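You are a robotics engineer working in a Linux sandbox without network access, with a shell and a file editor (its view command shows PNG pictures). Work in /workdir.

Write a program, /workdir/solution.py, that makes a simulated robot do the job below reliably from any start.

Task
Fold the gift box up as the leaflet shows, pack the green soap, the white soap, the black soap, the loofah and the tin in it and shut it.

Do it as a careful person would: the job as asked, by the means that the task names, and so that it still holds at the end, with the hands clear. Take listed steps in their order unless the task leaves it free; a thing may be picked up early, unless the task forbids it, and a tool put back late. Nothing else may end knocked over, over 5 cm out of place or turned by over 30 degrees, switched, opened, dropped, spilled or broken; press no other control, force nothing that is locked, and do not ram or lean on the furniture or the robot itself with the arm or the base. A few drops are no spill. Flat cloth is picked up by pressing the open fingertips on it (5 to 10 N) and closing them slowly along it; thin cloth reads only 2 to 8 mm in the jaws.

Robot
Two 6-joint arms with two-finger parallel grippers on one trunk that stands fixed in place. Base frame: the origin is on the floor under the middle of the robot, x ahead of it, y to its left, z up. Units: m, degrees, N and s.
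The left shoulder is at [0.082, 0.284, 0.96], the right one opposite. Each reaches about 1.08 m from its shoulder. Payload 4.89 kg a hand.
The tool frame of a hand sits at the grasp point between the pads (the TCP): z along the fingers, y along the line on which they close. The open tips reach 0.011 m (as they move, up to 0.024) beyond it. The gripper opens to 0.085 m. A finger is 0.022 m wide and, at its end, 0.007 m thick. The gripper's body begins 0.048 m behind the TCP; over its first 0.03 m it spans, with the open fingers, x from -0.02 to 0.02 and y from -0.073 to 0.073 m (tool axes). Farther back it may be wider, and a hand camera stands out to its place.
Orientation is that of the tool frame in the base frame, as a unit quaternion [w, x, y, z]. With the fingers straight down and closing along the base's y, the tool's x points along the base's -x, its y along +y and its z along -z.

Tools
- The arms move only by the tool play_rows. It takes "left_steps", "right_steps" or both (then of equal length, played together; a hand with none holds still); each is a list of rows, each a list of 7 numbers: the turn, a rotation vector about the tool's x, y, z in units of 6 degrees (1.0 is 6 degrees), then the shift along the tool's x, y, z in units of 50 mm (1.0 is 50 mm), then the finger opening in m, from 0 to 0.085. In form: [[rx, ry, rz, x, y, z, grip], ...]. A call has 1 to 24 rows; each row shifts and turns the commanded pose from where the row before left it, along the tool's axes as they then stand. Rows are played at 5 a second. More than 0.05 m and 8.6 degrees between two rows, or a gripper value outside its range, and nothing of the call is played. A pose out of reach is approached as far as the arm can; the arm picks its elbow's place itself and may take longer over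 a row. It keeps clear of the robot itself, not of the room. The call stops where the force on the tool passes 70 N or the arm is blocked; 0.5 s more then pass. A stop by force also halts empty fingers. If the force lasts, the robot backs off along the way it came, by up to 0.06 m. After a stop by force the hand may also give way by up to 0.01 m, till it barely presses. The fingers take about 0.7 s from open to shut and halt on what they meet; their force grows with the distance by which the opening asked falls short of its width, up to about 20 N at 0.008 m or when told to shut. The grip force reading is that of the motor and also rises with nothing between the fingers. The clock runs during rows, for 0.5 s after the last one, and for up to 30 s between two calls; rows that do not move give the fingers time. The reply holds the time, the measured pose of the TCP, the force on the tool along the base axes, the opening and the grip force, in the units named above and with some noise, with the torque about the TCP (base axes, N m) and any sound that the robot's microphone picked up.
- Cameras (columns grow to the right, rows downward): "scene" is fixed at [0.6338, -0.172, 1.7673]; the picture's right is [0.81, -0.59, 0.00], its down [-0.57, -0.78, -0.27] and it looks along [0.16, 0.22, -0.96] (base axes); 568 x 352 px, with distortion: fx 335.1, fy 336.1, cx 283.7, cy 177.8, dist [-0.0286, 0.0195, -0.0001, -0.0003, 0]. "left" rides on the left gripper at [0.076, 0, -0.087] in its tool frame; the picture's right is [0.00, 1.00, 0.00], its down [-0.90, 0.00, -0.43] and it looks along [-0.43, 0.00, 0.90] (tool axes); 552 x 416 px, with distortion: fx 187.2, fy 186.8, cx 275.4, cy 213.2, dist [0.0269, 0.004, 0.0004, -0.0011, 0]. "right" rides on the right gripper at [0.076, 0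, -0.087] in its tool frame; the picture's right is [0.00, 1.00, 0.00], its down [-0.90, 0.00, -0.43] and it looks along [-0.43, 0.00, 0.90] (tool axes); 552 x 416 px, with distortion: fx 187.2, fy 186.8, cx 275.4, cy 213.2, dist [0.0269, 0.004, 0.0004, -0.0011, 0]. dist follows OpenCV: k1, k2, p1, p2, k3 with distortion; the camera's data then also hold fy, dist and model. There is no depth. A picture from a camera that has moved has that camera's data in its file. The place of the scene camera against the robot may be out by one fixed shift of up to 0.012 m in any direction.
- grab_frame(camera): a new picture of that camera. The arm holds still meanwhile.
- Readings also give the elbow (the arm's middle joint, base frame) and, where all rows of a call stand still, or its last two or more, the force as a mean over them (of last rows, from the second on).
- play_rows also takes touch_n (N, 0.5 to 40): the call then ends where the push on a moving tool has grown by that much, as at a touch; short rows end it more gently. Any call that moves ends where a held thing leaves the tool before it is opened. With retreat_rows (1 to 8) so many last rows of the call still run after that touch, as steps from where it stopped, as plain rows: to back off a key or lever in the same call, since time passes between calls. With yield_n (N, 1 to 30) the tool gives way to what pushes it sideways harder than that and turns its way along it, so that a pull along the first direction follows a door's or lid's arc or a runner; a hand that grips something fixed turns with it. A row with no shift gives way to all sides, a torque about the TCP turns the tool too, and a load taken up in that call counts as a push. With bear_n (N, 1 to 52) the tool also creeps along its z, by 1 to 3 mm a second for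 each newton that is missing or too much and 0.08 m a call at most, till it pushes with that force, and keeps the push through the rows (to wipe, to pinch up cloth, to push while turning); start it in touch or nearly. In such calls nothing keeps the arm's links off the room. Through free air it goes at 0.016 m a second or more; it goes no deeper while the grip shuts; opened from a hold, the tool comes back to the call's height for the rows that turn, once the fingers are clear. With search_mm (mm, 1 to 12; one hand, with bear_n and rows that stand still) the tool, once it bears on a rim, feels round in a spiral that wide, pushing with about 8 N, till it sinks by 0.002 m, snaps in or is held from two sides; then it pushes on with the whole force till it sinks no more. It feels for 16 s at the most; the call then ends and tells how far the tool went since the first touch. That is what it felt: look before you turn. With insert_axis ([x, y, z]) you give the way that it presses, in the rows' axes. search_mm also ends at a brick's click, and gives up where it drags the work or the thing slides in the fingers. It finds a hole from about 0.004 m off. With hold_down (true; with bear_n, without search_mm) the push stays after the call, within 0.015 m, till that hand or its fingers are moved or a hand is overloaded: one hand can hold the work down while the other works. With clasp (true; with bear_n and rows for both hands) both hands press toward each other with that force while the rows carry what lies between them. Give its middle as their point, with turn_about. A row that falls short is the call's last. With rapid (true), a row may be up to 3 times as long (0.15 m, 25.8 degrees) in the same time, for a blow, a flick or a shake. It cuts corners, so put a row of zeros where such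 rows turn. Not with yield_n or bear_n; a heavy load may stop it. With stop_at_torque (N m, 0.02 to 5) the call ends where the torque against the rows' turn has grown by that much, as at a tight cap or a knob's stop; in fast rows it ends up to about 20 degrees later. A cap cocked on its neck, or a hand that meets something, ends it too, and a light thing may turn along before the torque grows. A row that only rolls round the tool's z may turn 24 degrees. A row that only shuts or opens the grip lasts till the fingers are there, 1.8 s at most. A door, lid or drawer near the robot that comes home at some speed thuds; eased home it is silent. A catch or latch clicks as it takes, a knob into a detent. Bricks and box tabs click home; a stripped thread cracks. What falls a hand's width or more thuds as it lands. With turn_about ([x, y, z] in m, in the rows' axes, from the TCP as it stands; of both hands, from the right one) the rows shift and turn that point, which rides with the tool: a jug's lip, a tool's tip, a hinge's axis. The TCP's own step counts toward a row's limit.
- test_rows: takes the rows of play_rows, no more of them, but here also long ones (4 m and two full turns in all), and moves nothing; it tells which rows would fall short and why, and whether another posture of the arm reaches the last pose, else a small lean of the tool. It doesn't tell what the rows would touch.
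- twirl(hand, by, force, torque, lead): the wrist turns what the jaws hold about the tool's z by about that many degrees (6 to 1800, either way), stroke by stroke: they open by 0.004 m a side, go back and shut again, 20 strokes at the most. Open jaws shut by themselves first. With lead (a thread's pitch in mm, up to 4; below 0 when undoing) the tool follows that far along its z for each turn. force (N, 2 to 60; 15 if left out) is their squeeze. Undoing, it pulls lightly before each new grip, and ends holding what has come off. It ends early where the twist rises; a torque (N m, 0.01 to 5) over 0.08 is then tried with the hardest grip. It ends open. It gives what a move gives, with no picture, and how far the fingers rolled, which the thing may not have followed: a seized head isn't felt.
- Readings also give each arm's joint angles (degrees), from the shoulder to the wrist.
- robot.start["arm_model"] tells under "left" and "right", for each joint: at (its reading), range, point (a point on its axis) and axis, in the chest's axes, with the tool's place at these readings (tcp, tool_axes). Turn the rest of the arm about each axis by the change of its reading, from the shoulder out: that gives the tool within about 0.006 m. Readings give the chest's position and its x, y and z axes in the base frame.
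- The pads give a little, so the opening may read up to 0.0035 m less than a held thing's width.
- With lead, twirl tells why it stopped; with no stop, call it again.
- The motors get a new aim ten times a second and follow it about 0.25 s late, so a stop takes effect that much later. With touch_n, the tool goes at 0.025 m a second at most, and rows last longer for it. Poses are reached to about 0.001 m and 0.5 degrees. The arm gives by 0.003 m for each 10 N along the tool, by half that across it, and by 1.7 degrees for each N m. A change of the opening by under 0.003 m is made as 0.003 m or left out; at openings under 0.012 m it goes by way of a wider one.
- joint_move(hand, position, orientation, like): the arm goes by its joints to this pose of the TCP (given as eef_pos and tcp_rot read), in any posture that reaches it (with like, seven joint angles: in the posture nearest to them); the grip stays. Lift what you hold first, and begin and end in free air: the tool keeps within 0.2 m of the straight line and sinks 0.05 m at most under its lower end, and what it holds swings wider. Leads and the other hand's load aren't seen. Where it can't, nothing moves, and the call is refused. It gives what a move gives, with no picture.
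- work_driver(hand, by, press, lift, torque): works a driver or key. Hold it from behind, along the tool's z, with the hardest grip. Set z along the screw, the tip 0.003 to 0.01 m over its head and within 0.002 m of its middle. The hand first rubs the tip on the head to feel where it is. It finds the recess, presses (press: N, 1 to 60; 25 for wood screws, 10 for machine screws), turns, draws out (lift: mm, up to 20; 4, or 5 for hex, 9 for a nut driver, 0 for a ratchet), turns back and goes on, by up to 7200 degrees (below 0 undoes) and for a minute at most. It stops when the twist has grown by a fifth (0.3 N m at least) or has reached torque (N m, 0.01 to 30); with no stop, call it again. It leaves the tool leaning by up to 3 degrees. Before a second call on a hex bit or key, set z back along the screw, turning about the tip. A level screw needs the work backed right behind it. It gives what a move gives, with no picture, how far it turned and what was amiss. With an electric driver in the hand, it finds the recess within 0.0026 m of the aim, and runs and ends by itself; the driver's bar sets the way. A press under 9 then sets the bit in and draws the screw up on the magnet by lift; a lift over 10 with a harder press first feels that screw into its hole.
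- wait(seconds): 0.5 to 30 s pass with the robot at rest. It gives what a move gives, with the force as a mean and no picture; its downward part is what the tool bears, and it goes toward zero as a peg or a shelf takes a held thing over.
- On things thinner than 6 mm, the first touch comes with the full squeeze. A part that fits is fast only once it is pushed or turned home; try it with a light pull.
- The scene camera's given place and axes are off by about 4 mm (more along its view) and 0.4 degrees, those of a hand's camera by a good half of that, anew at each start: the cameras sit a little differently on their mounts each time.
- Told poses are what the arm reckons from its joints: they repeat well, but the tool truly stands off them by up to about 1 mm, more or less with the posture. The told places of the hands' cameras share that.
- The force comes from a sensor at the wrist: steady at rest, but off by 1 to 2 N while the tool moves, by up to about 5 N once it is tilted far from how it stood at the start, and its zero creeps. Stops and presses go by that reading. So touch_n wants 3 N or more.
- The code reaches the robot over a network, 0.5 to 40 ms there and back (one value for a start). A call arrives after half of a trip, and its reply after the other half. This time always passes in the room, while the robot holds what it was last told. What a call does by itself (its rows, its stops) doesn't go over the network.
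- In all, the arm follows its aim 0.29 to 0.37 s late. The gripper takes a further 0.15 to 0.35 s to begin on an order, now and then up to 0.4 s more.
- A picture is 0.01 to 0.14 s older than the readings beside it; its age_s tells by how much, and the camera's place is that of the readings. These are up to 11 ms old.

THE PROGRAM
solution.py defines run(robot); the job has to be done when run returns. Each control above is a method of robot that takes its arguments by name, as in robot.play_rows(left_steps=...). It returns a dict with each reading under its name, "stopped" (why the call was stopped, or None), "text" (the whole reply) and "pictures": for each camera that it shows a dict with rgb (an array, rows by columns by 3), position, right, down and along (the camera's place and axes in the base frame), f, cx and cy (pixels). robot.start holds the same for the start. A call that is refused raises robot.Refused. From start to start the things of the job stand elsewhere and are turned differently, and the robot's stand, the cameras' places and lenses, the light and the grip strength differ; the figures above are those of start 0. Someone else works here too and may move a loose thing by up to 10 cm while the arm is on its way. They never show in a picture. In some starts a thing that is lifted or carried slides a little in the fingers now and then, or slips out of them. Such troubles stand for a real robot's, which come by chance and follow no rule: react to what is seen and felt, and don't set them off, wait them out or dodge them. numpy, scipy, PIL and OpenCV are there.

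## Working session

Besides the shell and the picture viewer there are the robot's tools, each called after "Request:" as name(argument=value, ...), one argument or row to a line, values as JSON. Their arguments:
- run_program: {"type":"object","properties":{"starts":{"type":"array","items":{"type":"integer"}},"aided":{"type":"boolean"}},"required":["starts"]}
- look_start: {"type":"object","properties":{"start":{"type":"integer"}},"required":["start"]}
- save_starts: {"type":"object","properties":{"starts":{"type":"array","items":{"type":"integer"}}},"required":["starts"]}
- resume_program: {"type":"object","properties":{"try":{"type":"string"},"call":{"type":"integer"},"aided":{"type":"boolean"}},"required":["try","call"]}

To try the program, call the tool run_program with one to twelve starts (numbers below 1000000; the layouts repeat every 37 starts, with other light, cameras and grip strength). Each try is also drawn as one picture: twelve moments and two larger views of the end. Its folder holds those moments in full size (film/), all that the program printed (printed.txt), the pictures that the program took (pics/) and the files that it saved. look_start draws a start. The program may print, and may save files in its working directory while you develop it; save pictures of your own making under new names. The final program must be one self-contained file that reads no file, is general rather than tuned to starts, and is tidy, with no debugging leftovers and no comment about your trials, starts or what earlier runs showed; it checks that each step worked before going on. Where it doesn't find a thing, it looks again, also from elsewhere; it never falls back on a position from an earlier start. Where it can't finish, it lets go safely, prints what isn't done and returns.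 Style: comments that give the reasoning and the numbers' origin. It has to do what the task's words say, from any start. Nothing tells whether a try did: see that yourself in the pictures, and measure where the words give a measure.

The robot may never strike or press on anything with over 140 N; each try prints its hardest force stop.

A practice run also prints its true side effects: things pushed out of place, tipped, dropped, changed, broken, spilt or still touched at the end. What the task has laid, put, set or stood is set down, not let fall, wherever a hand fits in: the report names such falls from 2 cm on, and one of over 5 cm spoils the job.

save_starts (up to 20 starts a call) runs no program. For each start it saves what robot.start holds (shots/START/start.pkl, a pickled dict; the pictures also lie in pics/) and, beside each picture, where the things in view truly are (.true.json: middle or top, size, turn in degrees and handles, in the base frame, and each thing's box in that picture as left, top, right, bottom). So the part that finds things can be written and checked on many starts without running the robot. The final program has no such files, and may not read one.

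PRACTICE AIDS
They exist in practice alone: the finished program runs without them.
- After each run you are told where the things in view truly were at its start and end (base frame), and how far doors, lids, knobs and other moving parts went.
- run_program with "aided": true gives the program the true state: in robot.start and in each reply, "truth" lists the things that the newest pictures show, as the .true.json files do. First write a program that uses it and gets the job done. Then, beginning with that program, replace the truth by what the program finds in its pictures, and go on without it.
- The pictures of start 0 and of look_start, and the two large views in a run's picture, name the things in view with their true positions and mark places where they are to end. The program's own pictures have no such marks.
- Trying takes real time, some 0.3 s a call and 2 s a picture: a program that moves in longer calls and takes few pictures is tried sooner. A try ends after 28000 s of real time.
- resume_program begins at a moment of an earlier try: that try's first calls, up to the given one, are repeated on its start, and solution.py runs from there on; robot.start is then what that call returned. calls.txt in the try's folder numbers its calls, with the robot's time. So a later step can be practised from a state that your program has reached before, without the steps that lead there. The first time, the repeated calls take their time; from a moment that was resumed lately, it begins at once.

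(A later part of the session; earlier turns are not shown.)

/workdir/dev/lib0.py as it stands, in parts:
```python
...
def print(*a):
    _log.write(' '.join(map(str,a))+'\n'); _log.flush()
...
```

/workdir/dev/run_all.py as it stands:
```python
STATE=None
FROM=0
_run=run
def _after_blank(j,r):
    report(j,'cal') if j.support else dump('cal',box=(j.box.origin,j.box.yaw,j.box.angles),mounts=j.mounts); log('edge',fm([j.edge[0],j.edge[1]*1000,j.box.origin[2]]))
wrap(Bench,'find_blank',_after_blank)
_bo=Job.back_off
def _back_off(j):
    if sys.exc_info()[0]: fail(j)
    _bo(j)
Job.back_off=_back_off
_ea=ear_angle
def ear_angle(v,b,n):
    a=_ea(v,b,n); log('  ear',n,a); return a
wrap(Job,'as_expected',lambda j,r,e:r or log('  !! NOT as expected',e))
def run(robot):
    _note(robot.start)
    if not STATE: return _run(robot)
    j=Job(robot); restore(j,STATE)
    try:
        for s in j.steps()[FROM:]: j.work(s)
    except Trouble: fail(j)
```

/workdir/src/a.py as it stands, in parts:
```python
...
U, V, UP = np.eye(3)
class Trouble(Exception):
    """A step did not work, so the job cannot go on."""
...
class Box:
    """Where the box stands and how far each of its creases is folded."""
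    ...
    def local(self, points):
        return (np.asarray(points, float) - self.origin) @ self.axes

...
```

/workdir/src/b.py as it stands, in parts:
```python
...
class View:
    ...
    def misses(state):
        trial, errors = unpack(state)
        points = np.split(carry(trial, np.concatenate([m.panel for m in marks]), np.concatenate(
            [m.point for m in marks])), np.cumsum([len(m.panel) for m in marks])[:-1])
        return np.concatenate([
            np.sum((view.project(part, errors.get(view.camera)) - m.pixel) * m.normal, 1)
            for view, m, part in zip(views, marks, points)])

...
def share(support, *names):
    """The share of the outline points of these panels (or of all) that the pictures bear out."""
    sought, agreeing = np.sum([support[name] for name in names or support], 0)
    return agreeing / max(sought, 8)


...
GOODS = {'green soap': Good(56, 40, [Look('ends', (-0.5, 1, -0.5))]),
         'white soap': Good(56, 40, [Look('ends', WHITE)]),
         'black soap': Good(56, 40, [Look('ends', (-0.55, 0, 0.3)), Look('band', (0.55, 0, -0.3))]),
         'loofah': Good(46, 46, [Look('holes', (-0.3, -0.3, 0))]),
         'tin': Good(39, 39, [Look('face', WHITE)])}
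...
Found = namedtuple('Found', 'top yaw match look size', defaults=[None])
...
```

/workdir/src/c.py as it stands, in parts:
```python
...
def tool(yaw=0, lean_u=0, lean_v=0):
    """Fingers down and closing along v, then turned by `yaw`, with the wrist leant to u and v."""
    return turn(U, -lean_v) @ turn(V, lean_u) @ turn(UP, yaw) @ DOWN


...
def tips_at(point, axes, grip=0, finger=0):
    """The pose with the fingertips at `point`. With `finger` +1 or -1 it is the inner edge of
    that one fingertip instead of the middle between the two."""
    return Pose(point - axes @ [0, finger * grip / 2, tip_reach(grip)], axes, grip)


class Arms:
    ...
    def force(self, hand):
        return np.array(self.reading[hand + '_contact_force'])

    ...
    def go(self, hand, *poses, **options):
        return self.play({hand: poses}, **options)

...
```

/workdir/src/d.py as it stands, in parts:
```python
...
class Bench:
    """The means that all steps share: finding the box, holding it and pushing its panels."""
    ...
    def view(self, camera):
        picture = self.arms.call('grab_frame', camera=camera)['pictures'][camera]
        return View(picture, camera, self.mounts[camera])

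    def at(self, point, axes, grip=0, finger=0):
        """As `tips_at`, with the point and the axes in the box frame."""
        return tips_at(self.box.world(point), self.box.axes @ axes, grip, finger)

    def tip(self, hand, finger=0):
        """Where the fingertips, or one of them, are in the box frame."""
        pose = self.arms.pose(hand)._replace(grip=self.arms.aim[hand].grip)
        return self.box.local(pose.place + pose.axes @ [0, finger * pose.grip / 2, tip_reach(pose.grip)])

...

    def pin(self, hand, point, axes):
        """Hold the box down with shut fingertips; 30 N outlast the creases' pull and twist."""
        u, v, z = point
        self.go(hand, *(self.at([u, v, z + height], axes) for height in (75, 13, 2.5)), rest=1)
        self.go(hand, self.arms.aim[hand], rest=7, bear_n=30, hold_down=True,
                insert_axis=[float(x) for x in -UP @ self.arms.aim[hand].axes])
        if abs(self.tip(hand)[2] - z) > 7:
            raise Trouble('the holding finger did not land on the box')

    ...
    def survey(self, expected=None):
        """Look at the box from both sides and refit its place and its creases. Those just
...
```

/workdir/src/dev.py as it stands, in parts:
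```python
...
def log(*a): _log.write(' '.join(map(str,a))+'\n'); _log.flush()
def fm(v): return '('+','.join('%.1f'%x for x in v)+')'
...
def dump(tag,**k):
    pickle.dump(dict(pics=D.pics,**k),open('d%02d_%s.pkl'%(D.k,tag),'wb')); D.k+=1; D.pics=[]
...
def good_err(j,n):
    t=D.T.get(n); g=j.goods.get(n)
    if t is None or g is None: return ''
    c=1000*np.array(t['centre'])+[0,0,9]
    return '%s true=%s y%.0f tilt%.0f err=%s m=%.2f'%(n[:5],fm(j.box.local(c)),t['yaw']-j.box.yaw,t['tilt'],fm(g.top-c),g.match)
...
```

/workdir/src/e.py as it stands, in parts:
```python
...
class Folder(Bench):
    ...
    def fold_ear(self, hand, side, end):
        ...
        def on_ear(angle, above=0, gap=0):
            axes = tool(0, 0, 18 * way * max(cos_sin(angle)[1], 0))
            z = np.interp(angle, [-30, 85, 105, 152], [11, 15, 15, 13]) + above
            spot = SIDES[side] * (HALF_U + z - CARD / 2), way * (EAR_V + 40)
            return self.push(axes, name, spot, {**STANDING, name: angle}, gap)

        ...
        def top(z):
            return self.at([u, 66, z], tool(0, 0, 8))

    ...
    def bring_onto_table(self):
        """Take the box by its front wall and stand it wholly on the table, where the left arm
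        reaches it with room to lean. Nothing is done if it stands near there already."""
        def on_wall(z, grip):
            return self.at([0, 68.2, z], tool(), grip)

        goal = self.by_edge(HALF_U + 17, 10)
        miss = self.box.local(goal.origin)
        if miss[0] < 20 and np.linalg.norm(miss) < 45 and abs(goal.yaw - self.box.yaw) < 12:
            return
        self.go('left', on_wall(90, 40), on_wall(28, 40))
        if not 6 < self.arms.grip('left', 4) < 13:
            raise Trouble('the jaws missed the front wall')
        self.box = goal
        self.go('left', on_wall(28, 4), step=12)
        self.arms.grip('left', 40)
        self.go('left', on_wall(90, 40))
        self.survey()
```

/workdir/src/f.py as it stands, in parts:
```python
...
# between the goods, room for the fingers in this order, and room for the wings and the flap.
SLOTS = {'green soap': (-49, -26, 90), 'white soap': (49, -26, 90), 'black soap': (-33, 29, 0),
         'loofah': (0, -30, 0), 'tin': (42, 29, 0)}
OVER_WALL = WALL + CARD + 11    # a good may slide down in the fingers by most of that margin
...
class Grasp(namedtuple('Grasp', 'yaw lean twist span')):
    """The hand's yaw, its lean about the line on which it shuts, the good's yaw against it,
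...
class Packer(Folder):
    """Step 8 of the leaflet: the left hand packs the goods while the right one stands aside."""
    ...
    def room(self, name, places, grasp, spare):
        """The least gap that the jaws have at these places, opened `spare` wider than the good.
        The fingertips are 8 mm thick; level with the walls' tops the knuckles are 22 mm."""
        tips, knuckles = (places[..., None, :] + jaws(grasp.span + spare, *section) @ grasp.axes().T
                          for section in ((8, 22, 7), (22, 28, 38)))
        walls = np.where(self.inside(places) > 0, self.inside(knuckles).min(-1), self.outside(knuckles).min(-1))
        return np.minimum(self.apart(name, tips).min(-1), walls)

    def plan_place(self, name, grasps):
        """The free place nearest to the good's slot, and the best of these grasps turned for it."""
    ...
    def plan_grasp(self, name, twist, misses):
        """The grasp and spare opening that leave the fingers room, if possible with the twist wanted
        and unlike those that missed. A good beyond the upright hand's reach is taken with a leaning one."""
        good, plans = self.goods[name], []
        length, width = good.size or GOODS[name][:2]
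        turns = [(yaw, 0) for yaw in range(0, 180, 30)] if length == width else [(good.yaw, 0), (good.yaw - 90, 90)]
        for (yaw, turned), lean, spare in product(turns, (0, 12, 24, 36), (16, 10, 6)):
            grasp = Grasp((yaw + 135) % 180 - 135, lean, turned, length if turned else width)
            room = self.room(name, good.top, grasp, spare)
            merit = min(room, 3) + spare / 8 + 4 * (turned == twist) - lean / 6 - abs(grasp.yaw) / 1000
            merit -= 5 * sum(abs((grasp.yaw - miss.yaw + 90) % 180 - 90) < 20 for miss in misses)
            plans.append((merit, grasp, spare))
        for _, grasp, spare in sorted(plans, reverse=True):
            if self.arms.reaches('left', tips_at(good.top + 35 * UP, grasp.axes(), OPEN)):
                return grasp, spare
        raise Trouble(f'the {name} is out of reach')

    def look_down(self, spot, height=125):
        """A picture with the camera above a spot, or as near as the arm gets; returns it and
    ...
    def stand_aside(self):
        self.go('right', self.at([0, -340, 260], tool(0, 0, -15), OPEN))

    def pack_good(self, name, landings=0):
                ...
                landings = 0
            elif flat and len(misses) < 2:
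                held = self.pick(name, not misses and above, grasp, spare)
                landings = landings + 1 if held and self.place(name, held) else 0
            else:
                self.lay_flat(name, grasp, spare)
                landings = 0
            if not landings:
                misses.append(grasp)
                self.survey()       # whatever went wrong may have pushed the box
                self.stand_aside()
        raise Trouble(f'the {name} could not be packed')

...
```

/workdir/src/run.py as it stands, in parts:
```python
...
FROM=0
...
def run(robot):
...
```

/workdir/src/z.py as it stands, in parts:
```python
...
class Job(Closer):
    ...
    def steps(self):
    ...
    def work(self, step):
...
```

```bash
cd /workdir && sed -i 's/\[11, 15, 15, 13\]/[10, 15, 15, 13]/' src/e.py && python3 - <<'E'
s=open('dev/run_all.py').read()
s=s.replace("""    try:
        for s in j.steps()[FROM:]: j.work(s)
""","""    try:
        j.stand_aside()
        j.look_down(j.box.origin,150)
        for n in j.goods: log(good_err(j,n))
        g=j.goods['loofah']
        for op,dv in ((52,0),(52,-3),(56,-3)):
            j.go('left',tips_at([g.top[0],g.top[1]+dv,800],tool(0),op),rest=3)
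            out=[]
            for z in (766,762,759,756,753,750,747,745):
                j.go('left',tips_at([g.top[0],g.top[1]+dv,z],tool(0),op),rest=2,step=5)
                out.append('%.1f:%s'%(j.tip('left')[2],fm(j.arms.force('left'))))
                if abs(j.arms.force('left')[2])>8: break
            log(op,dv,fm(j.tip('left')),*out); j.view('left')
            j.go('left',tips_at([g.top[0],g.top[1]+dv,800],tool(0),op),step=10)
""")
open('src/run.py','w').write(s)
E
./B 068_start28 258 3
```

```text
(no output)
```

Request:
resume_program(
  try="068_start28",
  call=258,
  aided=true,
)

```text
start 28: the program ran to its end; ended at 580 s after 35 calls; force stops 0; side effects: loofah was let fall 4 cm into its place; picture: runs/073_start28/film.png
truly, at the start (base frame, m): gift box middle [0.827, -0.002, 0.741], turned 169.0 degrees; green soap middle [0.741, 0.241, 0.758], turned -61.0 degrees; gift box inside top [0.826, -0.004, 0.743], turned 169.0 degrees; white soap middle [0.82, 0.279, 0.758], turned -72.0 degrees; black soap middle [0.9, 0.316, 0.758], turned -60.0 degrees; loofah middle [0.83, 0.375, 0.758], turned -65.0 degrees; tin middle [0.739, 0.332, 0.758], turned -65.0 degrees; gift box right back ear middle [0.692, -0.071, 0.741], turned to 0.0 degrees (shut 90.0, open 0.0); gift box right lid wing middle [0.684, -0.163, 0.741], turned to 0.0 degrees (shut 90.0, open 0.0); goods board middle [0.804, 0.313, 0.744], turned -65.0 degrees; gift box right side middle [0.71, 0.021, 0.741], turned to 0.0 degrees (shut 90.0, open 0.0); gift box lid middle [0.791, -0.182, 0.741], turned to 0.0 degrees (shut 90.0, open 0.0); gift box back wall middle [0.808, -0.095, 0.741], turned to -0.0 degrees (shut 90.0, open 0.0); gift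 box right front ear middle [0.729, 0.116, 0.741], turned to -0.0 degrees (shut 90.0, open 0.0); gift box lid flap middle [0.775, -0.265, 0.741], turned to 0.0 degrees (shut 90.0, open 0.0)
truly, at the end (base frame, m): gift box middle [0.74, 0.01, 0.741], turned 180.0 degrees; green soap middle [0.69, -0.016, 0.752], turned -90.0 degrees; gift box inside top [0.74, 0.008, 0.743], turned 180.0 degrees; white soap middle [0.788, -0.016, 0.752], turned -90.0 degrees; black soap middle [0.706, 0.039, 0.752], turned -179.0 degrees; loofah middle [0.735, -0.02, 0.752], turned -63.0 degrees; tin middle [0.739, 0.332, 0.758], turned -65.0 degrees; gift box back wall middle [0.74, -0.079, 0.756], turned to 41.2 degrees (shut 90.0, open 0.0); gift box right back ear middle [0.669, -0.059, 0.764], turned to 88.8 degrees (shut 90.0, open 0.0); gift box left back ear middle [0.81, -0.059, 0.763], turned to 88.8 degrees (shut 90.0, open 0.0); gift box wall top middle [0.74, 0.079, 0.787], turned to 89.0 degrees (shut 90.0, open 0.0); gift box right side middle [0.643, 0.01, 0.764], turned to 90.4 degrees (shut 90.0, open 0.0); gift box inner wall middle [0.74, 0.075, 0.765], turned to 90.1 degrees (shut 90.0, open 0.0); gift box front wall middle [0.74, 0.082, 0.764], turned to 89.4 degrees (shut 90.0, open 0.0); gift box left side middle [0.836, 0.01, 0.764], turned to 91.1 degrees (shut 90.0, open 0.0); gift box lid middle [0.74, -0.146, 0.815], turned to -0.0 degrees (shut 90.0, open 0.0)
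truly, parts that move: gift box right back ear turns from 90 (shut) to 0 (open) degrees: 0 at the start, -53.2 to 152.2 on the way, 88.8 at the end; gift box right lid wing turns from 90 (shut) to 0 (open) degrees: 0 at the start, 0 to 148.7 on the way, 87.4 at the end; gift box right side turns from 90 (shut) to 0 (open) degrees: 0 at the start, 0 to 152.9 on the way, 90.4 at the end; gift box lid turns from 90 (shut) to 0 (open) degrees: 0 at the start, -0.1 to 6.7 on the way, -0 at the end; gift box back wall turns from 90 (shut) to 0 (open) degrees: -0 at the start, -0 to 91 on the way, 41.2 at the end; gift box right front ear turns from 90 (shut) to 0 (open) degrees: -0 at the start, -53.2 to 153.3 on the way, 89.6 at the end; gift box lid flap turns from 90 (shut) to 0 (open) degrees: 0 at the start, -23.4 to 114.1 on the way, 65.8 at the end; gift box front wall turns from 90 (shut) to 0 (open) degrees: -0 at the start, -0 to 90.6 on the way, 89.4 at the end
```

```bash
cd /workdir && ./L | cut -c1-260 | head -30; ./M -4
```

```text
== 073_start28
green true=(-48.9,-25.9,21.0) y-90 tilt0 err=(-0.1,0.5,2.0) m=0.77
white true=(49.1,-25.9,21.0) y-90 tilt0 err=(-1.6,0.7,2.0) m=0.86
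black true=(-32.9,28.1,21.0) y-180 tilt0 err=(0.8,-0.5,2.0) m=0.77
loofa true=(-3.9,-29.9,21.0) y-63 tilt0 err=(-0.9,0.6,2.0) m=0.84
52 0 (-4.7,-29.7,14.1) 26.2:(-0.8,0.0,0.4) 22.5:(-0.5,-0.1,0.3) 19.2:(-0.7,-0.2,0.3) 16.7:(-1.0,0.0,0.3) 14.4:(-0.8,-0.8,2.5) 14.1:(-1.4,-1.0,8.5)
52 -3 (-5.0,-32.4,5.6) 26.1:(-0.2,0.3,0.3) 22.2:(-0.3,0.0,0.2) 19.6:(0.2,0.1,0.4) 16.5:(-0.6,-0.6,0.0) 13.6:(-0.5,-0.3,-0.1) 10.7:(-1.0,-0.2,0.0) 7.4:(-0.8,0.3,-0.1) 5.6:(-0.3,0.1,0.4)
56 -3 (-4.7,-32.4,5.3) 26.4:(-0.4,-0.6,0.0) 22.4:(-0.9,-0.1,0.1) 19.6:(-0.5,-0.2,0.6) 16.4:(-0.3,0.2,0.1) 13.5:(-0.4,0.0,0.5) 10.6:(-0.9,-0.1,0.3) 7.6:(0.0,-0.1,0.2) 5.3:(-0.1,0.1,0.6)
['305_left.png', '314_left.png', '325_left.png', '337_left.png']
```

View /workdir/pics/a.png

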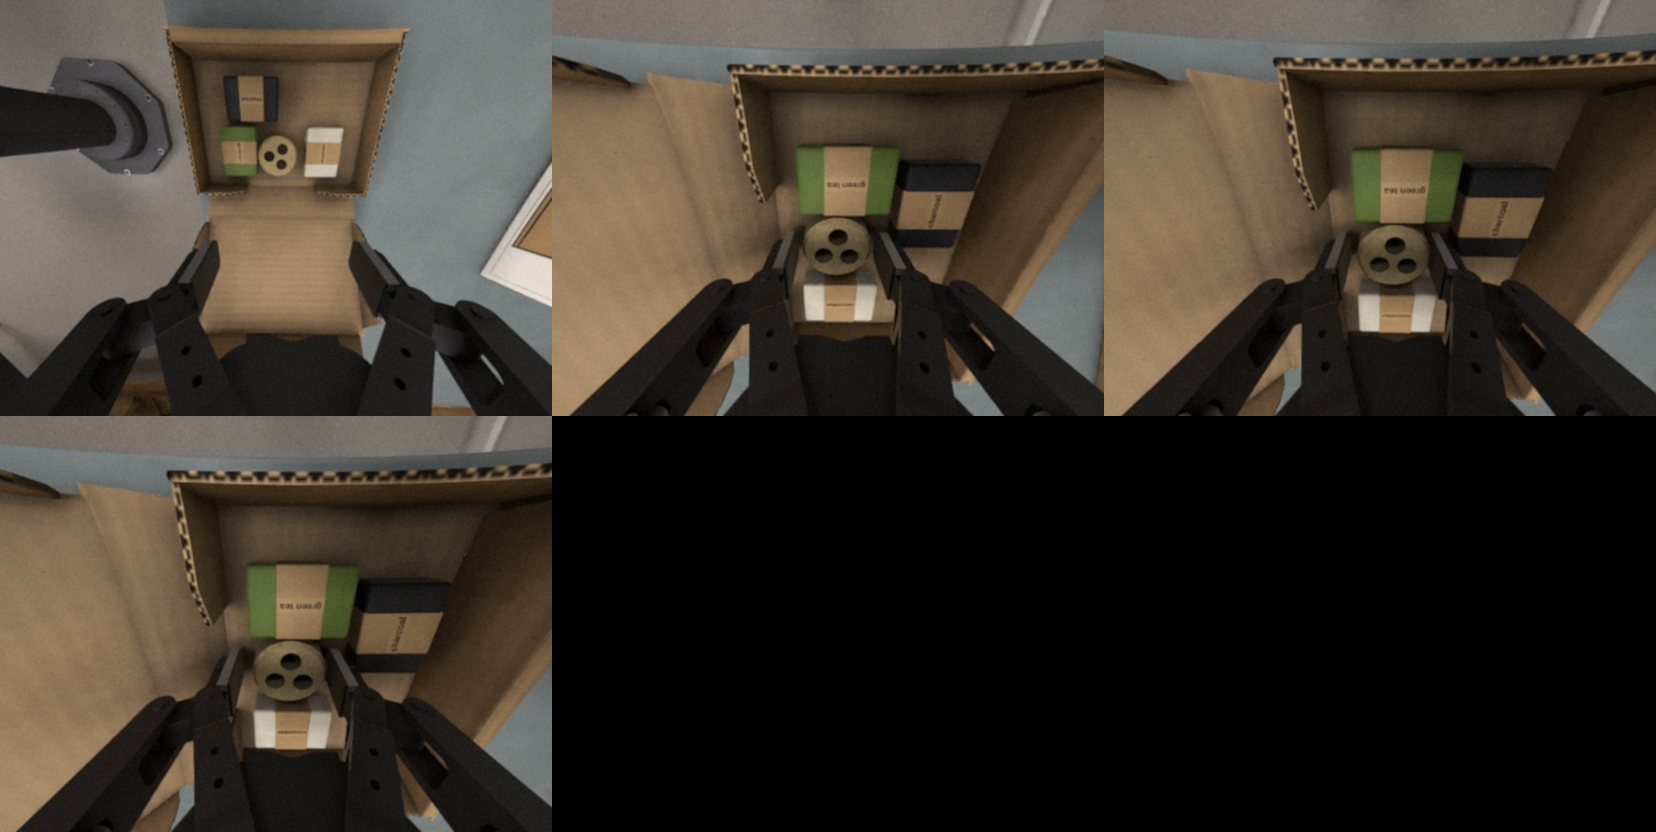

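```bash
cd /workdir && python3 - <<'E'
def sub(f,a,b):
    s=open(f).read(); assert s.count(a)==1,(f,a); open(f,'w').write(s.replace(a,b))
sub('src/f.py',"The fingertips are 8 mm thick; level with the walls' tops the knuckles are 22 mm.","Level with the goods' tops the fingers are 12 mm thick, level with the walls' tops 22 mm.")
sub('src/f.py',"((8, 22, 7), (22, 28, 38))","((12, 22, 7), (22, 28, 38))")
sub('src/f.py',"(16, 10, 6))","(16, 10, 6, 4))")
E
cat > dev/plan.py <<'E'
import glob,numpy as np
ns={}; exec(''.join(open(f).read() for f in sorted(glob.glob('/workdir/src/[a-h].py'))),ns); globals().update(ns)
j=Packer.__new__(Packer); j.box=Box([740,10,740],0); j.goods={}
class A: reaches=staticmethod(lambda *a:True)
j.arms=A
for n,(l,w,_) in GOODS.items():
    p,g=j.plan_place(n,[Grasp(0,0,0,w),Grasp(0,0,90,l)])
    j.goods[n]=Found(p+18*UP,g.yaw+g.twist,1,None)
    gg,sp=j.plan_grasp(n,g.twist,[])
    print(n,j.box.local(p),g,'room %.1f'%j.room(n,p,g,6),'| repick',gg,sp,'%.1f'%j.room(n,p,gg,sp))
E
python3 dev/plan.py
```

```text
green soap [-49. -26.   3.] Grasp(yaw=-90, lean=0, twist=0, span=40) room 1.1 | repick Grasp(yaw=-90, lean=0, twist=0, span=40) 4 2.1
white soap [ 49. -26.   3.] Grasp(yaw=-90, lean=0, twist=0, span=40) room 1.1 | repick Grasp(yaw=-90, lean=0, twist=0, span=40) 4 2.1
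black soap [-33.  29.   3.] Grasp(yaw=-90, lean=0, twist=90, span=56) room 9.1 | repick Grasp(yaw=-90, lean=0, twist=90, span=56) 16 4.1
loofah [  0. -30.   3.] Grasp(yaw=0, lean=0, twist=0, span=46) room 1.0 | repick Grasp(yaw=0, lean=0, twist=0, span=46) 4 2.0
tin [42. 29.  3.] Grasp(yaw=-90, lean=0, twist=0, span=39) room 8.6 | repick Grasp(yaw=-90, lean=0, twist=0, span=39) 16 3.6
```

```bash
cd /workdir && sed -i 's/(16, 10, 6, 4))/(16, 10, 6))/; s/(-33, 29, 0)/(-33, 30, 0)/; s/(0, -30, 0)/(0, -31, 0)/' src/f.py && python3 dev/plan.py && ./B final && python3 -m pyflakes solution.py 2>&1 | head; awk 'length>110' solution.py | wc -l; awk 'length>120{print FILENAME":"FNR": "length}' solution.py; wc -l solution.py
```

```text
green soap [-49. -26.   3.] Grasp(yaw=-90, lean=0, twist=0, span=40) room 1.1 | repick Grasp(yaw=-90, lean=0, twist=0, span=40) 6 1.1
white soap [ 49. -26.   3.] Grasp(yaw=-90, lean=0, twist=0, span=40) room 1.1 | repick Grasp(yaw=-90, lean=0, twist=0, span=40) 6 1.1
black soap [-33.  30.   3.] Grasp(yaw=-90, lean=0, twist=90, span=56) room 9.1 | repick Grasp(yaw=-90, lean=0, twist=90, span=56) 16 4.1
loofah [  0. -31.   3.] Grasp(yaw=0, lean=0, twist=0, span=46) room 3.0 | repick Grasp(yaw=0, lean=0, twist=0, span=46) 6 3.0
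tin [42. 29.  3.] Grasp(yaw=-90, lean=0, twist=0, span=39) room 8.6 | repick Grasp(yaw=-90, lean=0, twist=0, span=39) 16 3.6
python3.13: No module named pyflakes
11
1528 solution.py
```

```bash
cd /workdir && grep -h "pick False" runs/063*/log.txt runs/068_start34/log.txt | cut -c1-130; python3 - <<'E'
def sub(f,a,b):
    s=open(f).read(); assert s.count(a)==1,(f,a); open(f,'w').write(s.replace(a,b))
sub('src/d.py','''    def pin(self, hand, point, axes):
        """Hold the box down with shut fingertips; 30 N outlast the creases' pull and twist."""
        u, v, z = point
        self.go(hand, *(self.at([u, v, z + height], axes) for height in (75, 13, 2.5)), rest=1)
''','''    def approach(self, hand, pose):
        """Go to a pose close above the box; the other hand's camera then checks that the box
        has not been moved meanwhile. One view places it to about 2 mm."""
        self.go(hand, pose, rest=1)
        now, support = fit_box([self.view('left' if hand == 'right' else 'right')], self.box, reaches=(6, 3))
        if share(support) < 0.45 or np.linalg.norm(now.origin - self.box.origin) > 5:
            raise Trouble('the box has been moved')

    def pin(self, hand, point, axes):
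        """Hold the box down with shut fingertips; 30 N outlast the creases' pull and twist."""
        u, v, z = point
        self.approach(hand, self.at([u, v, max(z + 25, 60)], axes))
        self.go(hand, *(self.at([u, v, z + height], axes) for height in (13, 2.5)), rest=1)
''')
sub('src/d.py',"""    def approach(self, hand, pose):
        \"\"\"Go to a pose close above the box;""","""    def approach(self, hand, *poses):
        \"\"\"Go close above the box;""")
sub('src/d.py',"self.go(hand, pose, rest=1)\n        now,","self.go(hand, *poses, rest=1)\n        now,")
sub('src/d.py',"self.approach(hand, self.at([u, v, max(z + 25, 60)], axes))","self.approach(hand, *(self.at([u, v, height], axes) for height in (z + 75, max(z + 20, 55))))")
sub('src/e.py',"""        self.go('left', on_wall(90, 40), on_wall(28, 40))
""","""        self.approach('left', on_wall(90, 40), on_wall(60, 40))
        self.go('left', on_wall(28, 40))
""")
sub('src/f.py',"""                misses.append(grasp)
                self.survey()       # whatever went wrong may have pushed the box
                self.stand_aside()
""","""                misses.append(grasp)
            self.survey()       # the box is not held, so it may have moved
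            self.stand_aside()
""")
s=open('dev/run_all.py').read()
s+='''
_ap=Bench.approach
def _approach(j,hand,*p):
    global fit_box
    fb=fit_box
    def f(v,b,**k):
        now,s=fb(v,b,**k); log('  appr',hand[0],'sh=%.2f n=%d d=%s %.1f'%(share(s),sum(x[0] for x in s.values()),fm((now.origin-b.origin)[:2]),now.yaw-b.yaw)); dump('appr',box=(b.origin,b.yaw,b.angles),mounts=j.mounts); return now,s
    fit_box=f
    try: _ap(j,hand,*p)
    finally: fit_box=fb
Bench.approach=_approach
'''
open('dev/run_all.py','w').write(s)
E
sed -n '/def approach/,/def unpin/p' src/d.py; cp dev/run_all.py src/run.py; ./B
```

```text
  pick False (-88.2,0.0,0.0,40.0) 16 green true=(3.6,253.5,26.9) y-89 tilt0 err=(-20.4,-23.1,-3.9) m=0.79 w=85.0 (-16.8,230.5,58.0
  pick False (-101.3,0.0,0.0,40.0) 16 white true=(42.3,254.3,26.7) y-104 tilt0 err=(75.9,-19.4,-3.7) m=0.88 w=85.0 (118.4,234.3,59
  pick False (-99.7,0.0,0.0,40.0) 16 green true=(2.7,286.6,27.0) y-100 tilt0 err=(-30.7,-3.0,-4.0) m=0.80 w=85.0 (-29.2,283.0,58.9
  pick False (8.9,0.0,90.0,56.0) 16 black true=(46.7,286.3,27.5) y-80 tilt0 err=(93.2,-16.8,-4.5) m=0.83 w=85.0 (138.2,269.8,60.2)
    def approach(self, hand, *poses):
        """Go close above the box; the other hand's camera then checks that the box
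        has not been moved meanwhile. One view places it to about 2 mm."""
        self.go(hand, *poses, rest=1)
        now, support = fit_box([self.view('left' if hand == 'right' else 'right')], self.box, reaches=(6, 3))
        if share(support) < 0.45 or np.linalg.norm(now.origin - self.box.origin) > 5:
            raise Trouble('the box has been moved')

    def pin(self, hand, point, axes):
        """Hold the box down with shut fingertips; 30 N outlast the creases' pull and twist."""
        u, v, z = point
        self.approach(hand, *(self.at([u, v, height], axes) for height in (z + 75, max(z + 20, 55))))
        self.go(hand, *(self.at([u, v, z + height], axes) for height in (13, 2.5)), rest=1)
        self.go(hand, self.arms.aim[hand], rest=7, bear_n=30, hold_down=True,
                insert_axis=[float(x) for x in -UP @ self.arms.aim[hand].axes])
        if abs(self.tip(hand)[2] - z) > 7:
            raise Trouble('the holding finger did not land on the box')

    def unpin(self, hand, by=(0, 0, 70)):
```

Request:
run_program(
  starts=[33,26,1,4,7],
  aided=true,
)

```text
start 33: the program ran to its end; ended at 749 s after 403 calls; force stops 0; side effects: none; picture: runs/074_start33/film.png
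truly, at the start (base frame, m): gift box middle [0.797, -0.054, 0.741], turned 150.0 degrees; green soap middle [0.725, 0.26, 0.758], turned -98.0 degrees; gift box inside top [0.796, -0.056, 0.743], turned 150.0 degrees; white soap middle [0.811, 0.243, 0.758], turned -109.0 degrees; black soap middle [0.897, 0.225, 0.758], turned -97.0 degrees; loofah middle [0.877, 0.314, 0.758], turned -102.0 degrees; tin middle [0.779, 0.334, 0.758], turned -102.0 degrees; gift box right lid wing middle [0.609, -0.159, 0.741], turned to 0.0 degrees (shut 90.0, open 0.0); gift box right back ear middle [0.647, -0.075, 0.741], turned to 0.0 degrees (shut 90.0, open 0.0); gift box lid middle [0.704, -0.212, 0.741], turned to -0.0 degrees (shut 90.0, open 0.0); gift box lid flap middle [0.662, -0.285, 0.741], turned to 0.0 degrees (shut 90.0, open 0.0); gift box back wall middle [0.75, -0.136, 0.741], turned to -0.0 degrees (shut 90.0, open 0.0); gift box right side middle [0.695, 0.006, 0.741], turned to 0.0 degrees (shut 90.0, open 0.0); gift box left lid wing middle [0.797, -0.27, 0.741], turned to 0.0 degrees (shut 90.0, open 0.0)
truly, at the end (base frame, m): gift box inside top [0.739, 0.01, 0.743], turned 180.0 degrees; gift box wall top middle [0.74, 0.08, 0.787], turned to 88.9 degrees (shut 90.0, open 0.0); gift box front wall middle [0.74, 0.083, 0.764], turned to 89.3 degrees (shut 90.0, open 0.0); gift box inner wall middle [0.74, 0.076, 0.765], turned to 90.2 degrees (shut 90.0, open 0.0); gift box lid flap middle [0.74, 0.072, 0.767], turned to 88.0 degrees (shut 90.0, open 0.0); gift box lid middle [0.739, 0.006, 0.786], turned to 91.9 degrees (shut 90.0, open 0.0); goods board middle [0.819, 0.28, 0.744], turned -102.0 degrees; gift box left side middle [0.836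, 0.011, 0.764], turned to 89.3 degrees (shut 90.0, open 0.0); gift box right lid wing middle [0.647, 0.008, 0.769], turned to 87.5 degrees (shut 90.0, open 0.0); gift box right side middle [0.643, 0.012, 0.764], turned to 89.2 degrees (shut 90.0, open 0.0); gift box back wall middle [0.739, -0.061, 0.764], turned to 88.8 degrees (shut 90.0, open 0.0)
truly, parts that move: gift box right lid wing turns from 90 (shut) to 0 (open) degrees: 0 at the start, 0 to 147.1 on the way, 87.5 at the end; gift box right back ear turns from 90 (shut) to 0 (open) degrees: 0 at the start, -53.2 to 153.6 on the way, 89.7 at the end; gift box lid turns from 90 (shut) to 0 (open) degrees: -0 at the start, -1.8 to 91.9 on the way, 91.9 at the end; gift box lid flap turns from 90 (shut) to 0 (open) degrees: 0 at the start, -21.5 to 113.8 on the way, 88 at the end; gift box back wall turns from 90 (shut) to 0 (open) degrees: -0 at the start, -0 to 90.8 on the way, 88.8 at the end; gift box right side turns from 90 (shut) to 0 (open) degrees: 0 at the start, 0 to 152.9 on the way, 89.2 at the end; gift box left lid wing turns from 90 (shut) to 0 (open) degrees: 0 at the start, -0.2 to 147.4 on the way, 87.5 at the end; gift box right front ear turns from 90 (shut) to 0 (open) degrees: -0 at the start, -53.3 to 153.2 on the way, 89.6 at the end
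The box is folded, packed and shut.

start 26: the program ran to its end; ended at 707 s after 386 calls; force stops 0; side effects: none; picture: runs/074_start26/film.png
truly, at the start (base frame, m): gift box middle [0.844, -0.024, 0.741], turned 148.0 degrees; green soap middle [0.749, 0.271, 0.758], turned -99.0 degrees; gift box inside top [0.843, -0.025, 0.743], turned 148.0 degrees; white soap middle [0.835, 0.252, 0.758], turned -110.0 degrees; black soap middle [0.921, 0.232, 0.758], turned -98.0 degrees; loofah middle [0.902, 0.322, 0.758], turned -103.0 degrees; tin middle [0.805, 0.344, 0.758], turned -103.0 degrees; gift box right lid wing middle [0.652, -0.122, 0.741], turned to 0.0 degrees (shut 90.0, open 0.0); gift box right back ear middle [0.693, -0.039, 0.741], turned to 0.0 degrees (shut 90.0, open 0.0); gift box lid flap middle [0.7, -0.25, 0.741], turned to 0.0 degrees (shut 90.0, open 0.0); gift box lid middle [0.745, -0.179, 0.741], turned to -0.0 degrees (shut 90.0, open 0.0); gift box back wall middle [0.793, -0.103, 0.741], turned to -0.0 degrees (shut 90.0, open 0.0); gift box right side middle [0.743, 0.04, 0.741], turned to 0.0 degrees (shut 90.0, open 0.0); gift box left lid wing middle [0.836, -0.239, 0.741], turned to 0.0 degrees (shut 90.0, open 0.0)
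truly, at the end (base frame, m): gift box middle [0.79, 0.015, 0.741], turned 179.0 degrees; gift box inside top [0.79, 0.013, 0.743], turned 179.0 degrees; gift box wall top middle [0.791, 0.083, 0.787], turned to 84.2 degrees (shut 90.0, open 0.0); gift box front wall middle [0.791, 0.087, 0.764], turned to 89.4 degrees (shut 90.0, open 0.0); gift box inner wall middle [0.791, 0.079, 0.765], turned to 94.9 degrees (shut 90.0, open 0.0); gift box lid flap middle [0.791, 0.076, 0.767], turned to 88.7 degrees (shut 90.0, open 0.0); gift box lid middle [0.79, 0.009, 0.786], turned to 91.3 degrees (shut 90.0, open 0.0); gift box right lid wing middle [0.697, 0.013, 0.769], turned to 87.5 degrees (shut 90.0, open 0.0); goods board middle [0.844, 0.289, 0.744], turned -103.0 degrees; gift box right side middle [0.693, 0.016, 0.764], turned to 89.1 degrees (shut 90.0, open 0.0); gift box left side middle [0.886, 0.013, 0.764], turned to 90.2 degrees (shut 90.0, open 0.0); gift box back wall middle [0.789, -0.057, 0.764], turned to 89.2 degrees (shut 90.0, open 0.0); gift box right back ear middle [0.717, -0.053, 0.764], turned to 89.5 degrees (shut 90.0, open 0.0)
truly, parts that move: gift box right lid wing turns from 90 (shut) to 0 (open) degrees: 0 at the start, -0.1 to 148.9 on the way, 87.5 at the end; gift box right back ear turns from 90 (shut) to 0 (open) degrees: 0 at the start, -50.4 to 152.7 on the way, 89.5 at the end; gift box lid flap turns from 90 (shut) to 0 (open) degrees: 0 at the start, -23.3 to 113.8 on the way, 88.7 at the end; gift box lid turns from 90 (shut) to 0 (open) degrees: -0 at the start, -0.4 to 91.3 on the way, 91.3 at the end; gift box back wall turns from 90 (shut) to 0 (open) degrees: -0 at the start, -0 to 90.9 on the way, 89.2 at the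 end; gift box right side turns from 90 (shut) to 0 (open) degrees: 0 at the start, 0 to 152.1 on the way, 89.1 at the end; gift box left lid wing turns from 90 (shut) to 0 (open) degrees: 0 at the start, 0 to 148.6 on the way, 87.9 at the end; gift box right front ear turns from 90 (shut) to 0 (open) degrees: -0 at the start, -50.4 to 152.9 on the way, 89.6 at the end
The box is folded, packed and shut.

start 1: the program ran to its end; ended at 721 s after 371 calls; force stops 0; side effects: none; picture: runs/074_start1/film.png
truly, at the start (base frame, m): gift box middle [0.804, -0.039, 0.741], turned -173.0 degrees; green soap middle [0.758, 0.295, 0.758], turned -105.0 degrees; gift box inside top [0.805, -0.041, 0.743], turned -173.0 degrees; white soap middle [0.841, 0.267, 0.758], turned -116.0 degrees; black soap middle [0.924, 0.239, 0.758], turned -104.0 degrees; loofah middle [0.915, 0.329, 0.758], turned -109.0 degrees; tin middle [0.82, 0.362, 0.758], turned -109.0 degrees; gift box right side middle [0.686, -0.053, 0.741], turned to 0.0 degrees (shut 90.0, open 0.0); gift box right back ear middle [0.697, -0.146, 0.741], turned to 0.0 degrees (shut 90.0, open 0.0); gift box right front ear middle [0.675, 0.043, 0.741], turned to -0.0 degrees (shut 90.0, open 0.0); gift box right lid wing middle [0.717, -0.237, 0.741], turned to 0.0 degrees (shut 90.0, open 0.0); gift box back wall middle [0.815, -0.133, 0.741], turned to -0.0 degrees (shut 90.0, open 0.0); gift box front wall middle [0.793, 0.054, 0.741], turned to -0.0 degrees (shut 90.0, open 0.0); gift box wall top middle [0.791, 0.08, 0.741], turned to -0.0 degrees (shut 90.0, open 0.0); gift box lid middle [0.825, -0.221, 0.741], turned to 0.0 degrees (shut 90.0, open 0.0); gift box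 inner wall middle [0.788, 0.105, 0.741], turned to 0.0 degrees (shut 90.0, open 0.0)
truly, at the end (base frame, m): gift box inside top [0.74, 0.01, 0.743], turned 180.0 degrees; gift box wall top middle [0.74, 0.08, 0.787], turned to 87.1 degrees (shut 90.0, open 0.0); gift box front wall middle [0.74, 0.084, 0.764], turned to 89.3 degrees (shut 90.0, open 0.0); gift box inner wall middle [0.74, 0.076, 0.765], turned to 92.0 degrees (shut 90.0, open 0.0); gift box lid flap middle [0.74, 0.072, 0.766], turned to 87.8 degrees (shut 90.0, open 0.0); gift box lid middle [0.74, 0.006, 0.786], turned to 92.1 degrees (shut 90.0, open 0.0); gift box left side middle [0.837, 0.012, 0.764], turned to 89.3 degrees (shut 90.0, open 0.0); gift box right lid wing middle [0.648, 0.008, 0.769], turned to 87.5 degrees (shut 90.0, open 0.0); gift box right side middle [0.644, 0.012, 0.764], turned to 89.2 degrees (shut 90.0, open 0.0); goods board middle [0.853, 0.303, 0.744], turned -109.0 degrees; gift box back wall middle [0.74, -0.06, 0.764], turned to 88.7 degrees (shut 90.0, open 0.0); gift box leaflet middle [1.15, -0.073, 0.873], turned -96.0 degrees
truly, parts that move: gift box right side turns from 90 (shut) to 0 (open) degrees: 0 at the start, 0 to 153 on the way, 89.2 at the end; gift box right back ear turns from 90 (shut) to 0 (open) degrees: 0 at the start, -53.4 to 152 on the way, 89.5 at the end; gift box right front ear turns from 90 (shut) to 0 (open) degrees: -0 at the start, -53.4 to 152.3 on the way, 89.6 at the end; gift box right lid wing turns from 90 (shut) to 0 (open) degrees: 0 at the start, -0.2 to 148.7 on the way, 87.5 at the end; gift box back wall turns from 90 (shut) to 0 (open) degrees: -0 at the start, -0 to 90.9 on the way, 88.7 at the end; gift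 box front wall turns from 90 (shut) to 0 (open) degrees: -0 at the start, -0 to 90.6 on the way, 89.3 at the end; gift box wall top turns from 90 (shut) to 0 (open) degrees: -0 at the start, -0 to 98.6 on the way, 87.1 at the end; gift box lid turns from 90 (shut) to 0 (open) degrees: 0 at the start, -0.6 to 92.1 on the way, 92.1 at the end
The box is folded, packed and shut.

start 4: the program ran to its end; ended at 74 s after 51 calls; force stops 1, the hardest at 70 N; side effects: none; picture: runs/074_start4/film.png
truly, at the start (base frame, m): gift box middle [0.791, -0.031, 0.741], turned 152.0 degrees; green soap middle [0.741, 0.231, 0.758], turned -73.0 degrees; gift box inside top [0.79, -0.033, 0.743], turned 152.0 degrees; white soap middle [0.827, 0.251, 0.758], turned -84.0 degrees; black soap middle [0.913, 0.272, 0.758], turned -72.0 degrees; loofah middle [0.857, 0.344, 0.758], turned -77.0 degrees; tin middle [0.759, 0.321, 0.758], turned -77.0 degrees; gift box right back ear middle [0.642, -0.059, 0.741], turned to 0.0 degrees (shut 90.0, open 0.0); gift box right lid wing middle [0.608, -0.145, 0.741], turned to 0.0 degrees (shut 90.0, open 0.0); gift box right side middle [0.685, 0.024, 0.741], turned to 0.0 degrees (shut 90.0, open 0.0); gift box back wall middle [0.747, -0.115, 0.741], turned to -0.0 degrees (shut 90.0, open 0.0); gift box lid middle [0.706, -0.193, 0.741], turned to -0.0 degrees (shut 90.0, open 0.0); gift box lid flap middle [0.667, -0.268, 0.741], turned to 0.0 degrees (shut 90.0, open 0.0); gift box right front ear middle [0.73, 0.11, 0.741], turned to -0.0 degrees (shut 90.0, open 0.0); gift box front wall middle [0.835, 0.053, 0.741], turned to -0.0 degrees (shut 90.0, open 0.0); gift box left lid wing middle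 [0.801, -0.246, 0.741], turned to 0.0 degrees (shut 90.0, open 0.0)
truly, at the end (base frame, m): gift box middle [0.694, -0.06, 0.742], turned 178.0 degrees; green soap middle [0.741, 0.231, 0.758], turned -73.0 degrees; gift box inside top [0.694, -0.062, 0.743], turned 178.0 degrees; white soap middle [0.827, 0.251, 0.758], turned -84.0 degrees; black soap middle [0.913, 0.272, 0.758], turned -72.0 degrees; loofah middle [0.857, 0.344, 0.758], turned -77.0 degrees; tin middle [0.759, 0.321, 0.758], turned -77.0 degrees; gift box lid middle [0.687, -0.243, 0.742], turned to 0.1 degrees (shut 90.0, open 0.0); gift box front wall middle [0.698, 0.034, 0.742], turned to 0.0 degrees (shut 90.0, open 0.0); gift box wall top middle [0.699, 0.06, 0.742], turned to 0.2 degrees (shut 90.0, open 0.0); gift box right front ear middle [0.579, 0.041, 0.742], turned to 0.0 degrees (shut 90.0, open 0.0); gift box inner wall middle [0.7, 0.085, 0.742], turned to -0.0 degrees (shut 90.0, open 0.0); gift box right lid wing middle [0.578, -0.242, 0.742], turned to 0.1 degrees (shut 90.0, open 0.0); gift box lid flap middle [0.683, -0.328, 0.742], turned to 0.0 degrees (shut 90.0, open 0.0); gift box back wall middle [0.69, -0.155, 0.742], turned to -0.1 degrees (shut 90.0, open 0.0); gift box right side middle [0.575, -0.056, 0.742], turned to 0.0 degrees (shut 90.0, open 0.0)
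truly, parts that move: gift box right back ear turns from 90 (shut) to 0 (open) degrees: 0 at the start, 0 to 0 on the way, 0 at the end; gift box right lid wing turns from 90 (shut) to 0 (open) degrees: 0 at the start, 0 to 0.1 on the way, 0.1 at the end; gift box right side turns from 90 (shut) to 0 (open) degrees: 0 at the start, 0 to 0 on the way, 0 at the end; gift box back wall turns from 90 (shut) to 0 (open) degrees: -0 at the start, -0.1 to -0 on the way, -0.1 at the end; gift box lid turns from 90 (shut) to 0 (open) degrees: -0 at the start, -0 to 0.1 on the way, 0.1 at the end; gift box lid flap turns from 90 (shut) to 0 (open) degrees: 0 at the start, 0 to 0 on the way, 0 at the end; gift box right front ear turns from 90 (shut) to 0 (open) degrees: -0 at the start, -0 to -0 on the way, 0 at the end; gift box front wall turns from 90 (shut) to 0 (open) degrees: -0 at the start, -0 to -0 on the way, 0 at the end
Stopped: a move was stopped: stopped in row 13 (left hand): the force on the tool passed its limit at 70 N (the readings are from after the stop); the commanded pose is now the measured one. Not done: raise the far side, raise the near side, turn the back ears in, turn the front ears in, lock the front wall, raise the back wall, fold the near wing, fold the far wing, fold the flap, pack the goods, shut the lid.

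start 7: the program ran to its end; ended at 725 s after 373 calls; force stops 0; side effects: none; picture: runs/074_start7/film.png
truly, at the start (base frame, m): gift box middle [0.784, -0.012, 0.741], turned -153.0 degrees; green soap middle [0.763, 0.256, 0.758], turned -91.0 degrees; gift box inside top [0.785, -0.014, 0.743], turned -153.0 degrees; white soap middle [0.85, 0.249, 0.758], turned -102.0 degrees; black soap middle [0.938, 0.242, 0.758], turned -90.0 degrees; loofah middle [0.907, 0.327, 0.758], turned -95.0 degrees; tin middle [0.807, 0.335, 0.758], turned -95.0 degrees; gift box right side middle [0.677, -0.066, 0.741], turned to 0.0 degrees (shut 90.0, open 0.0); gift box right front ear middle [0.634, 0.021, 0.741], turned to -0.0 degrees (shut 90.0, open 0.0); gift box right back ear middle [0.719, -0.149, 0.741], turned to 0.0 degrees (shut 90.0, open 0.0); gift box front wall middle [0.742, 0.072, 0.741], turned to -0.0 degrees (shut 90.0, open 0.0); gift box wall top middle [0.73, 0.095, 0.741], turned to -0.0 degrees (shut 90.0, open 0.0); gift box inner wall middle [0.719, 0.118, 0.741], turned to 0.0 degrees (shut 90.0, open 0.0); gift box right lid wing middle [0.77, -0.228, 0.741], turned to 0.0 degrees (shut 90.0, open 0.0); gift box back wall middle [0.826, -0.097, 0.741], turned to -0.0 degrees (shut 90.0, open 0.0)
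truly, at the end (base frame, m): gift box inside top [0.739, 0.01, 0.743], turned 179.0 degrees; gift box wall top middle [0.74, 0.081, 0.787], turned to 86.5 degrees (shut 90.0, open 0.0); gift box front wall middle [0.74, 0.084, 0.764], turned to 89.4 degrees (shut 90.0, open 0.0); gift box inner wall middle [0.74, 0.077, 0.765], turned to 92.5 degrees (shut 90.0, open 0.0); gift box lid flap middle [0.74, 0.073, 0.767], turned to 88.5 degrees (shut 90.0, open 0.0); gift box lid middle [0.739, 0.006, 0.786], turned to 91.5 degrees (shut 90.0, open 0.0); gift box left side middle [0.835, 0.011, 0.764], turned to 90.1 degrees (shut 90.0, open 0.0); goods board middle [0.853, 0.286, 0.744], turned -95.0 degrees; gift box right lid wing middle [0.646, 0.01, 0.769], turned to 87.5 degrees (shut 90.0, open 0.0); gift box right side middle [0.642, 0.013, 0.764], turned to 89.1 degrees (shut 90.0, open 0.0); gift box back wall middle [0.738, -0.06, 0.764], turned to 89.1 degrees (shut 90.0, open 0.0); gift box leaflet middle [1.143, -0.027, 0.873], turned -95.0 degrees
truly, parts that move: gift box right side turns from 90 (shut) to 0 (open) degrees: 0 at the start, 0 to 152.8 on the way, 89.1 at the end; gift box right front ear turns from 90 (shut) to 0 (open) degrees: -0 at the start, -52.9 to 153.3 on the way, 89.6 at the end; gift box right back ear turns from 90 (shut) to 0 (open) degrees: 0 at the start, -52.9 to 152.2 on the way, 89.5 at the end; gift box front wall turns from 90 (shut) to 0 (open) degrees: -0 at the start, -0 to 90.6 on the way, 89.4 at the end; gift box wall top turns from 90 (shut) to 0 (open) degrees: -0 at the start, -0 to 98.5 on the way, 86.5 at the end; gift box inner wall turns from 90 (shut) to 0 (open) degrees: 0 at the start, 0 to 108.7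 on the way, 92.5 at the end; gift box right lid wing turns from 90 (shut) to 0 (open) degrees: 0 at the start, 0 to 148.6 on the way, 87.5 at the end; gift box back wall turns from 90 (shut) to 0 (open) degrees: -0 at the start, -0 to 91.1 on the way, 89.1 at the end
The box is folded, packed and shut.
```

```bash
cd /workdir && for d in $(ls -d runs/* | tail -5); do echo "== $d"; grep appr $d/log.txt | sed 's/  appr //' | tr '\n' ';'; echo; grep -E "NOT|!!.*(thud|blocked|force)|False|Trouble" $d/log.txt | cut -c1-150 | head; done
```

```text
== runs/074_start1
l sh=0.95 n=238 d=(0.1,0.0) -0.0;l sh=0.94 n=267 d=(-0.1,0.1) 0.0;l sh=0.86 n=288 d=(-0.1,0.2) 0.0;r sh=0.91 n=252 d=(-0.0,-0.1) -0.0;r sh=0.90 n=241 d=(0.0,-0.5) -0.1;l sh=0.93 n=268 d=(0.0,0.2) 0.0;l sh=0.90 n=235 d=(0.1,0.3) 0.0;l sh=0.93 n=286 d=(-0.3,-0.1) 0.1;l sh=0.98 n=294 d=(-0.2,0.1) 0.0;l sh=0.97 n=310 d=(-0.3,0.1) 0.1;l sh=0.99 n=317 d=(0.1,0.1) -0.0;
== runs/074_start26
l sh=0.89 n=244 d=(0.2,-0.1) -0.0;l sh=0.91 n=270 d=(0.1,0.0) 0.0;l sh=0.83 n=292 d=(-0.1,0.2) 0.1;r sh=0.89 n=253 d=(-0.0,-0.2) -0.0;r sh=0.90 n=242 d=(-0.2,-0.1) -0.0;l sh=0.93 n=265 d=(0.1,0.4) 0.0;l sh=0.89 n=244 d=(0.2,0.4) -0.0;l sh=0.88 n=268 d=(0.0,-0.1) -0.0;l sh=0.96 n=278 d=(0.1,0.1) -0.0;l sh=0.94 n=307 d=(0.0,0.1) -0.0;l sh=0.95 n=402 d=(-0.3,-0.1) 0.0;
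== runs/074_start33
l sh=0.84 n=237 d=(-0.0,-0.0) 0.0;l sh=0.85 n=265 d=(-0.4,0.1) 0.1;l sh=0.84 n=291 d=(-0.4,-0.1) 0.1;r sh=0.84 n=251 d=(0.1,0.1) -0.0;r sh=0.88 n=242 d=(0.4,-0.1) -0.1;l sh=0.89 n=275 d=(-0.5,0.1) 0.1;l sh=0.92 n=246 d=(-0.4,0.2) 0.1;l sh=0.90 n=304 d=(-0.6,-0.0) 0.1;l sh=0.97 n=298 d=(-0.5,0.0) 0.1;l sh=0.93 n=318 d=(-0.9,0.2) 0.2;l sh=1.00 n=305 d=(0.0,0.0) 0.0;
  pick False (-6.9,0.0,90.0,56.0) 16 black true=(98.5,221.2,27.2) y-94 tilt0 err=(58.8,-4.6,-4.2) m=0.83 w=85.0 (156.6,218.2,58.7)
== runs/074_start4

   !! #47 stopped in row 13 (left hand): the force on the tool passed its limit at 70 N (the readings are from after the stop); the commanded pose is 
<run_path>.Trouble: a move was stopped: stopped in row 13 (left hand): the force on the tool passed its limit at 70 N (the readings are from after the
== runs/074_start7
l sh=0.90 n=239 d=(-0.1,-0.2) 0.0;l sh=0.87 n=265 d=(-0.2,-0.2) 0.0;l sh=0.81 n=287 d=(-0.1,-0.0) 0.0;r sh=0.88 n=251 d=(0.1,0.1) -0.0;r sh=0.93 n=240 d=(0.1,-0.1) -0.0;l sh=0.94 n=267 d=(-0.1,0.1) 0.0;l sh=0.95 n=246 d=(0.1,0.3) -0.0;l sh=0.92 n=272 d=(0.2,0.2) -0.1;l sh=0.99 n=279 d=(0.1,0.1) -0.1;l sh=0.99 n=299 d=(-0.2,0.2) 0.0;l sh=0.99 n=311 d=(0.5,0.0) -0.1;
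```

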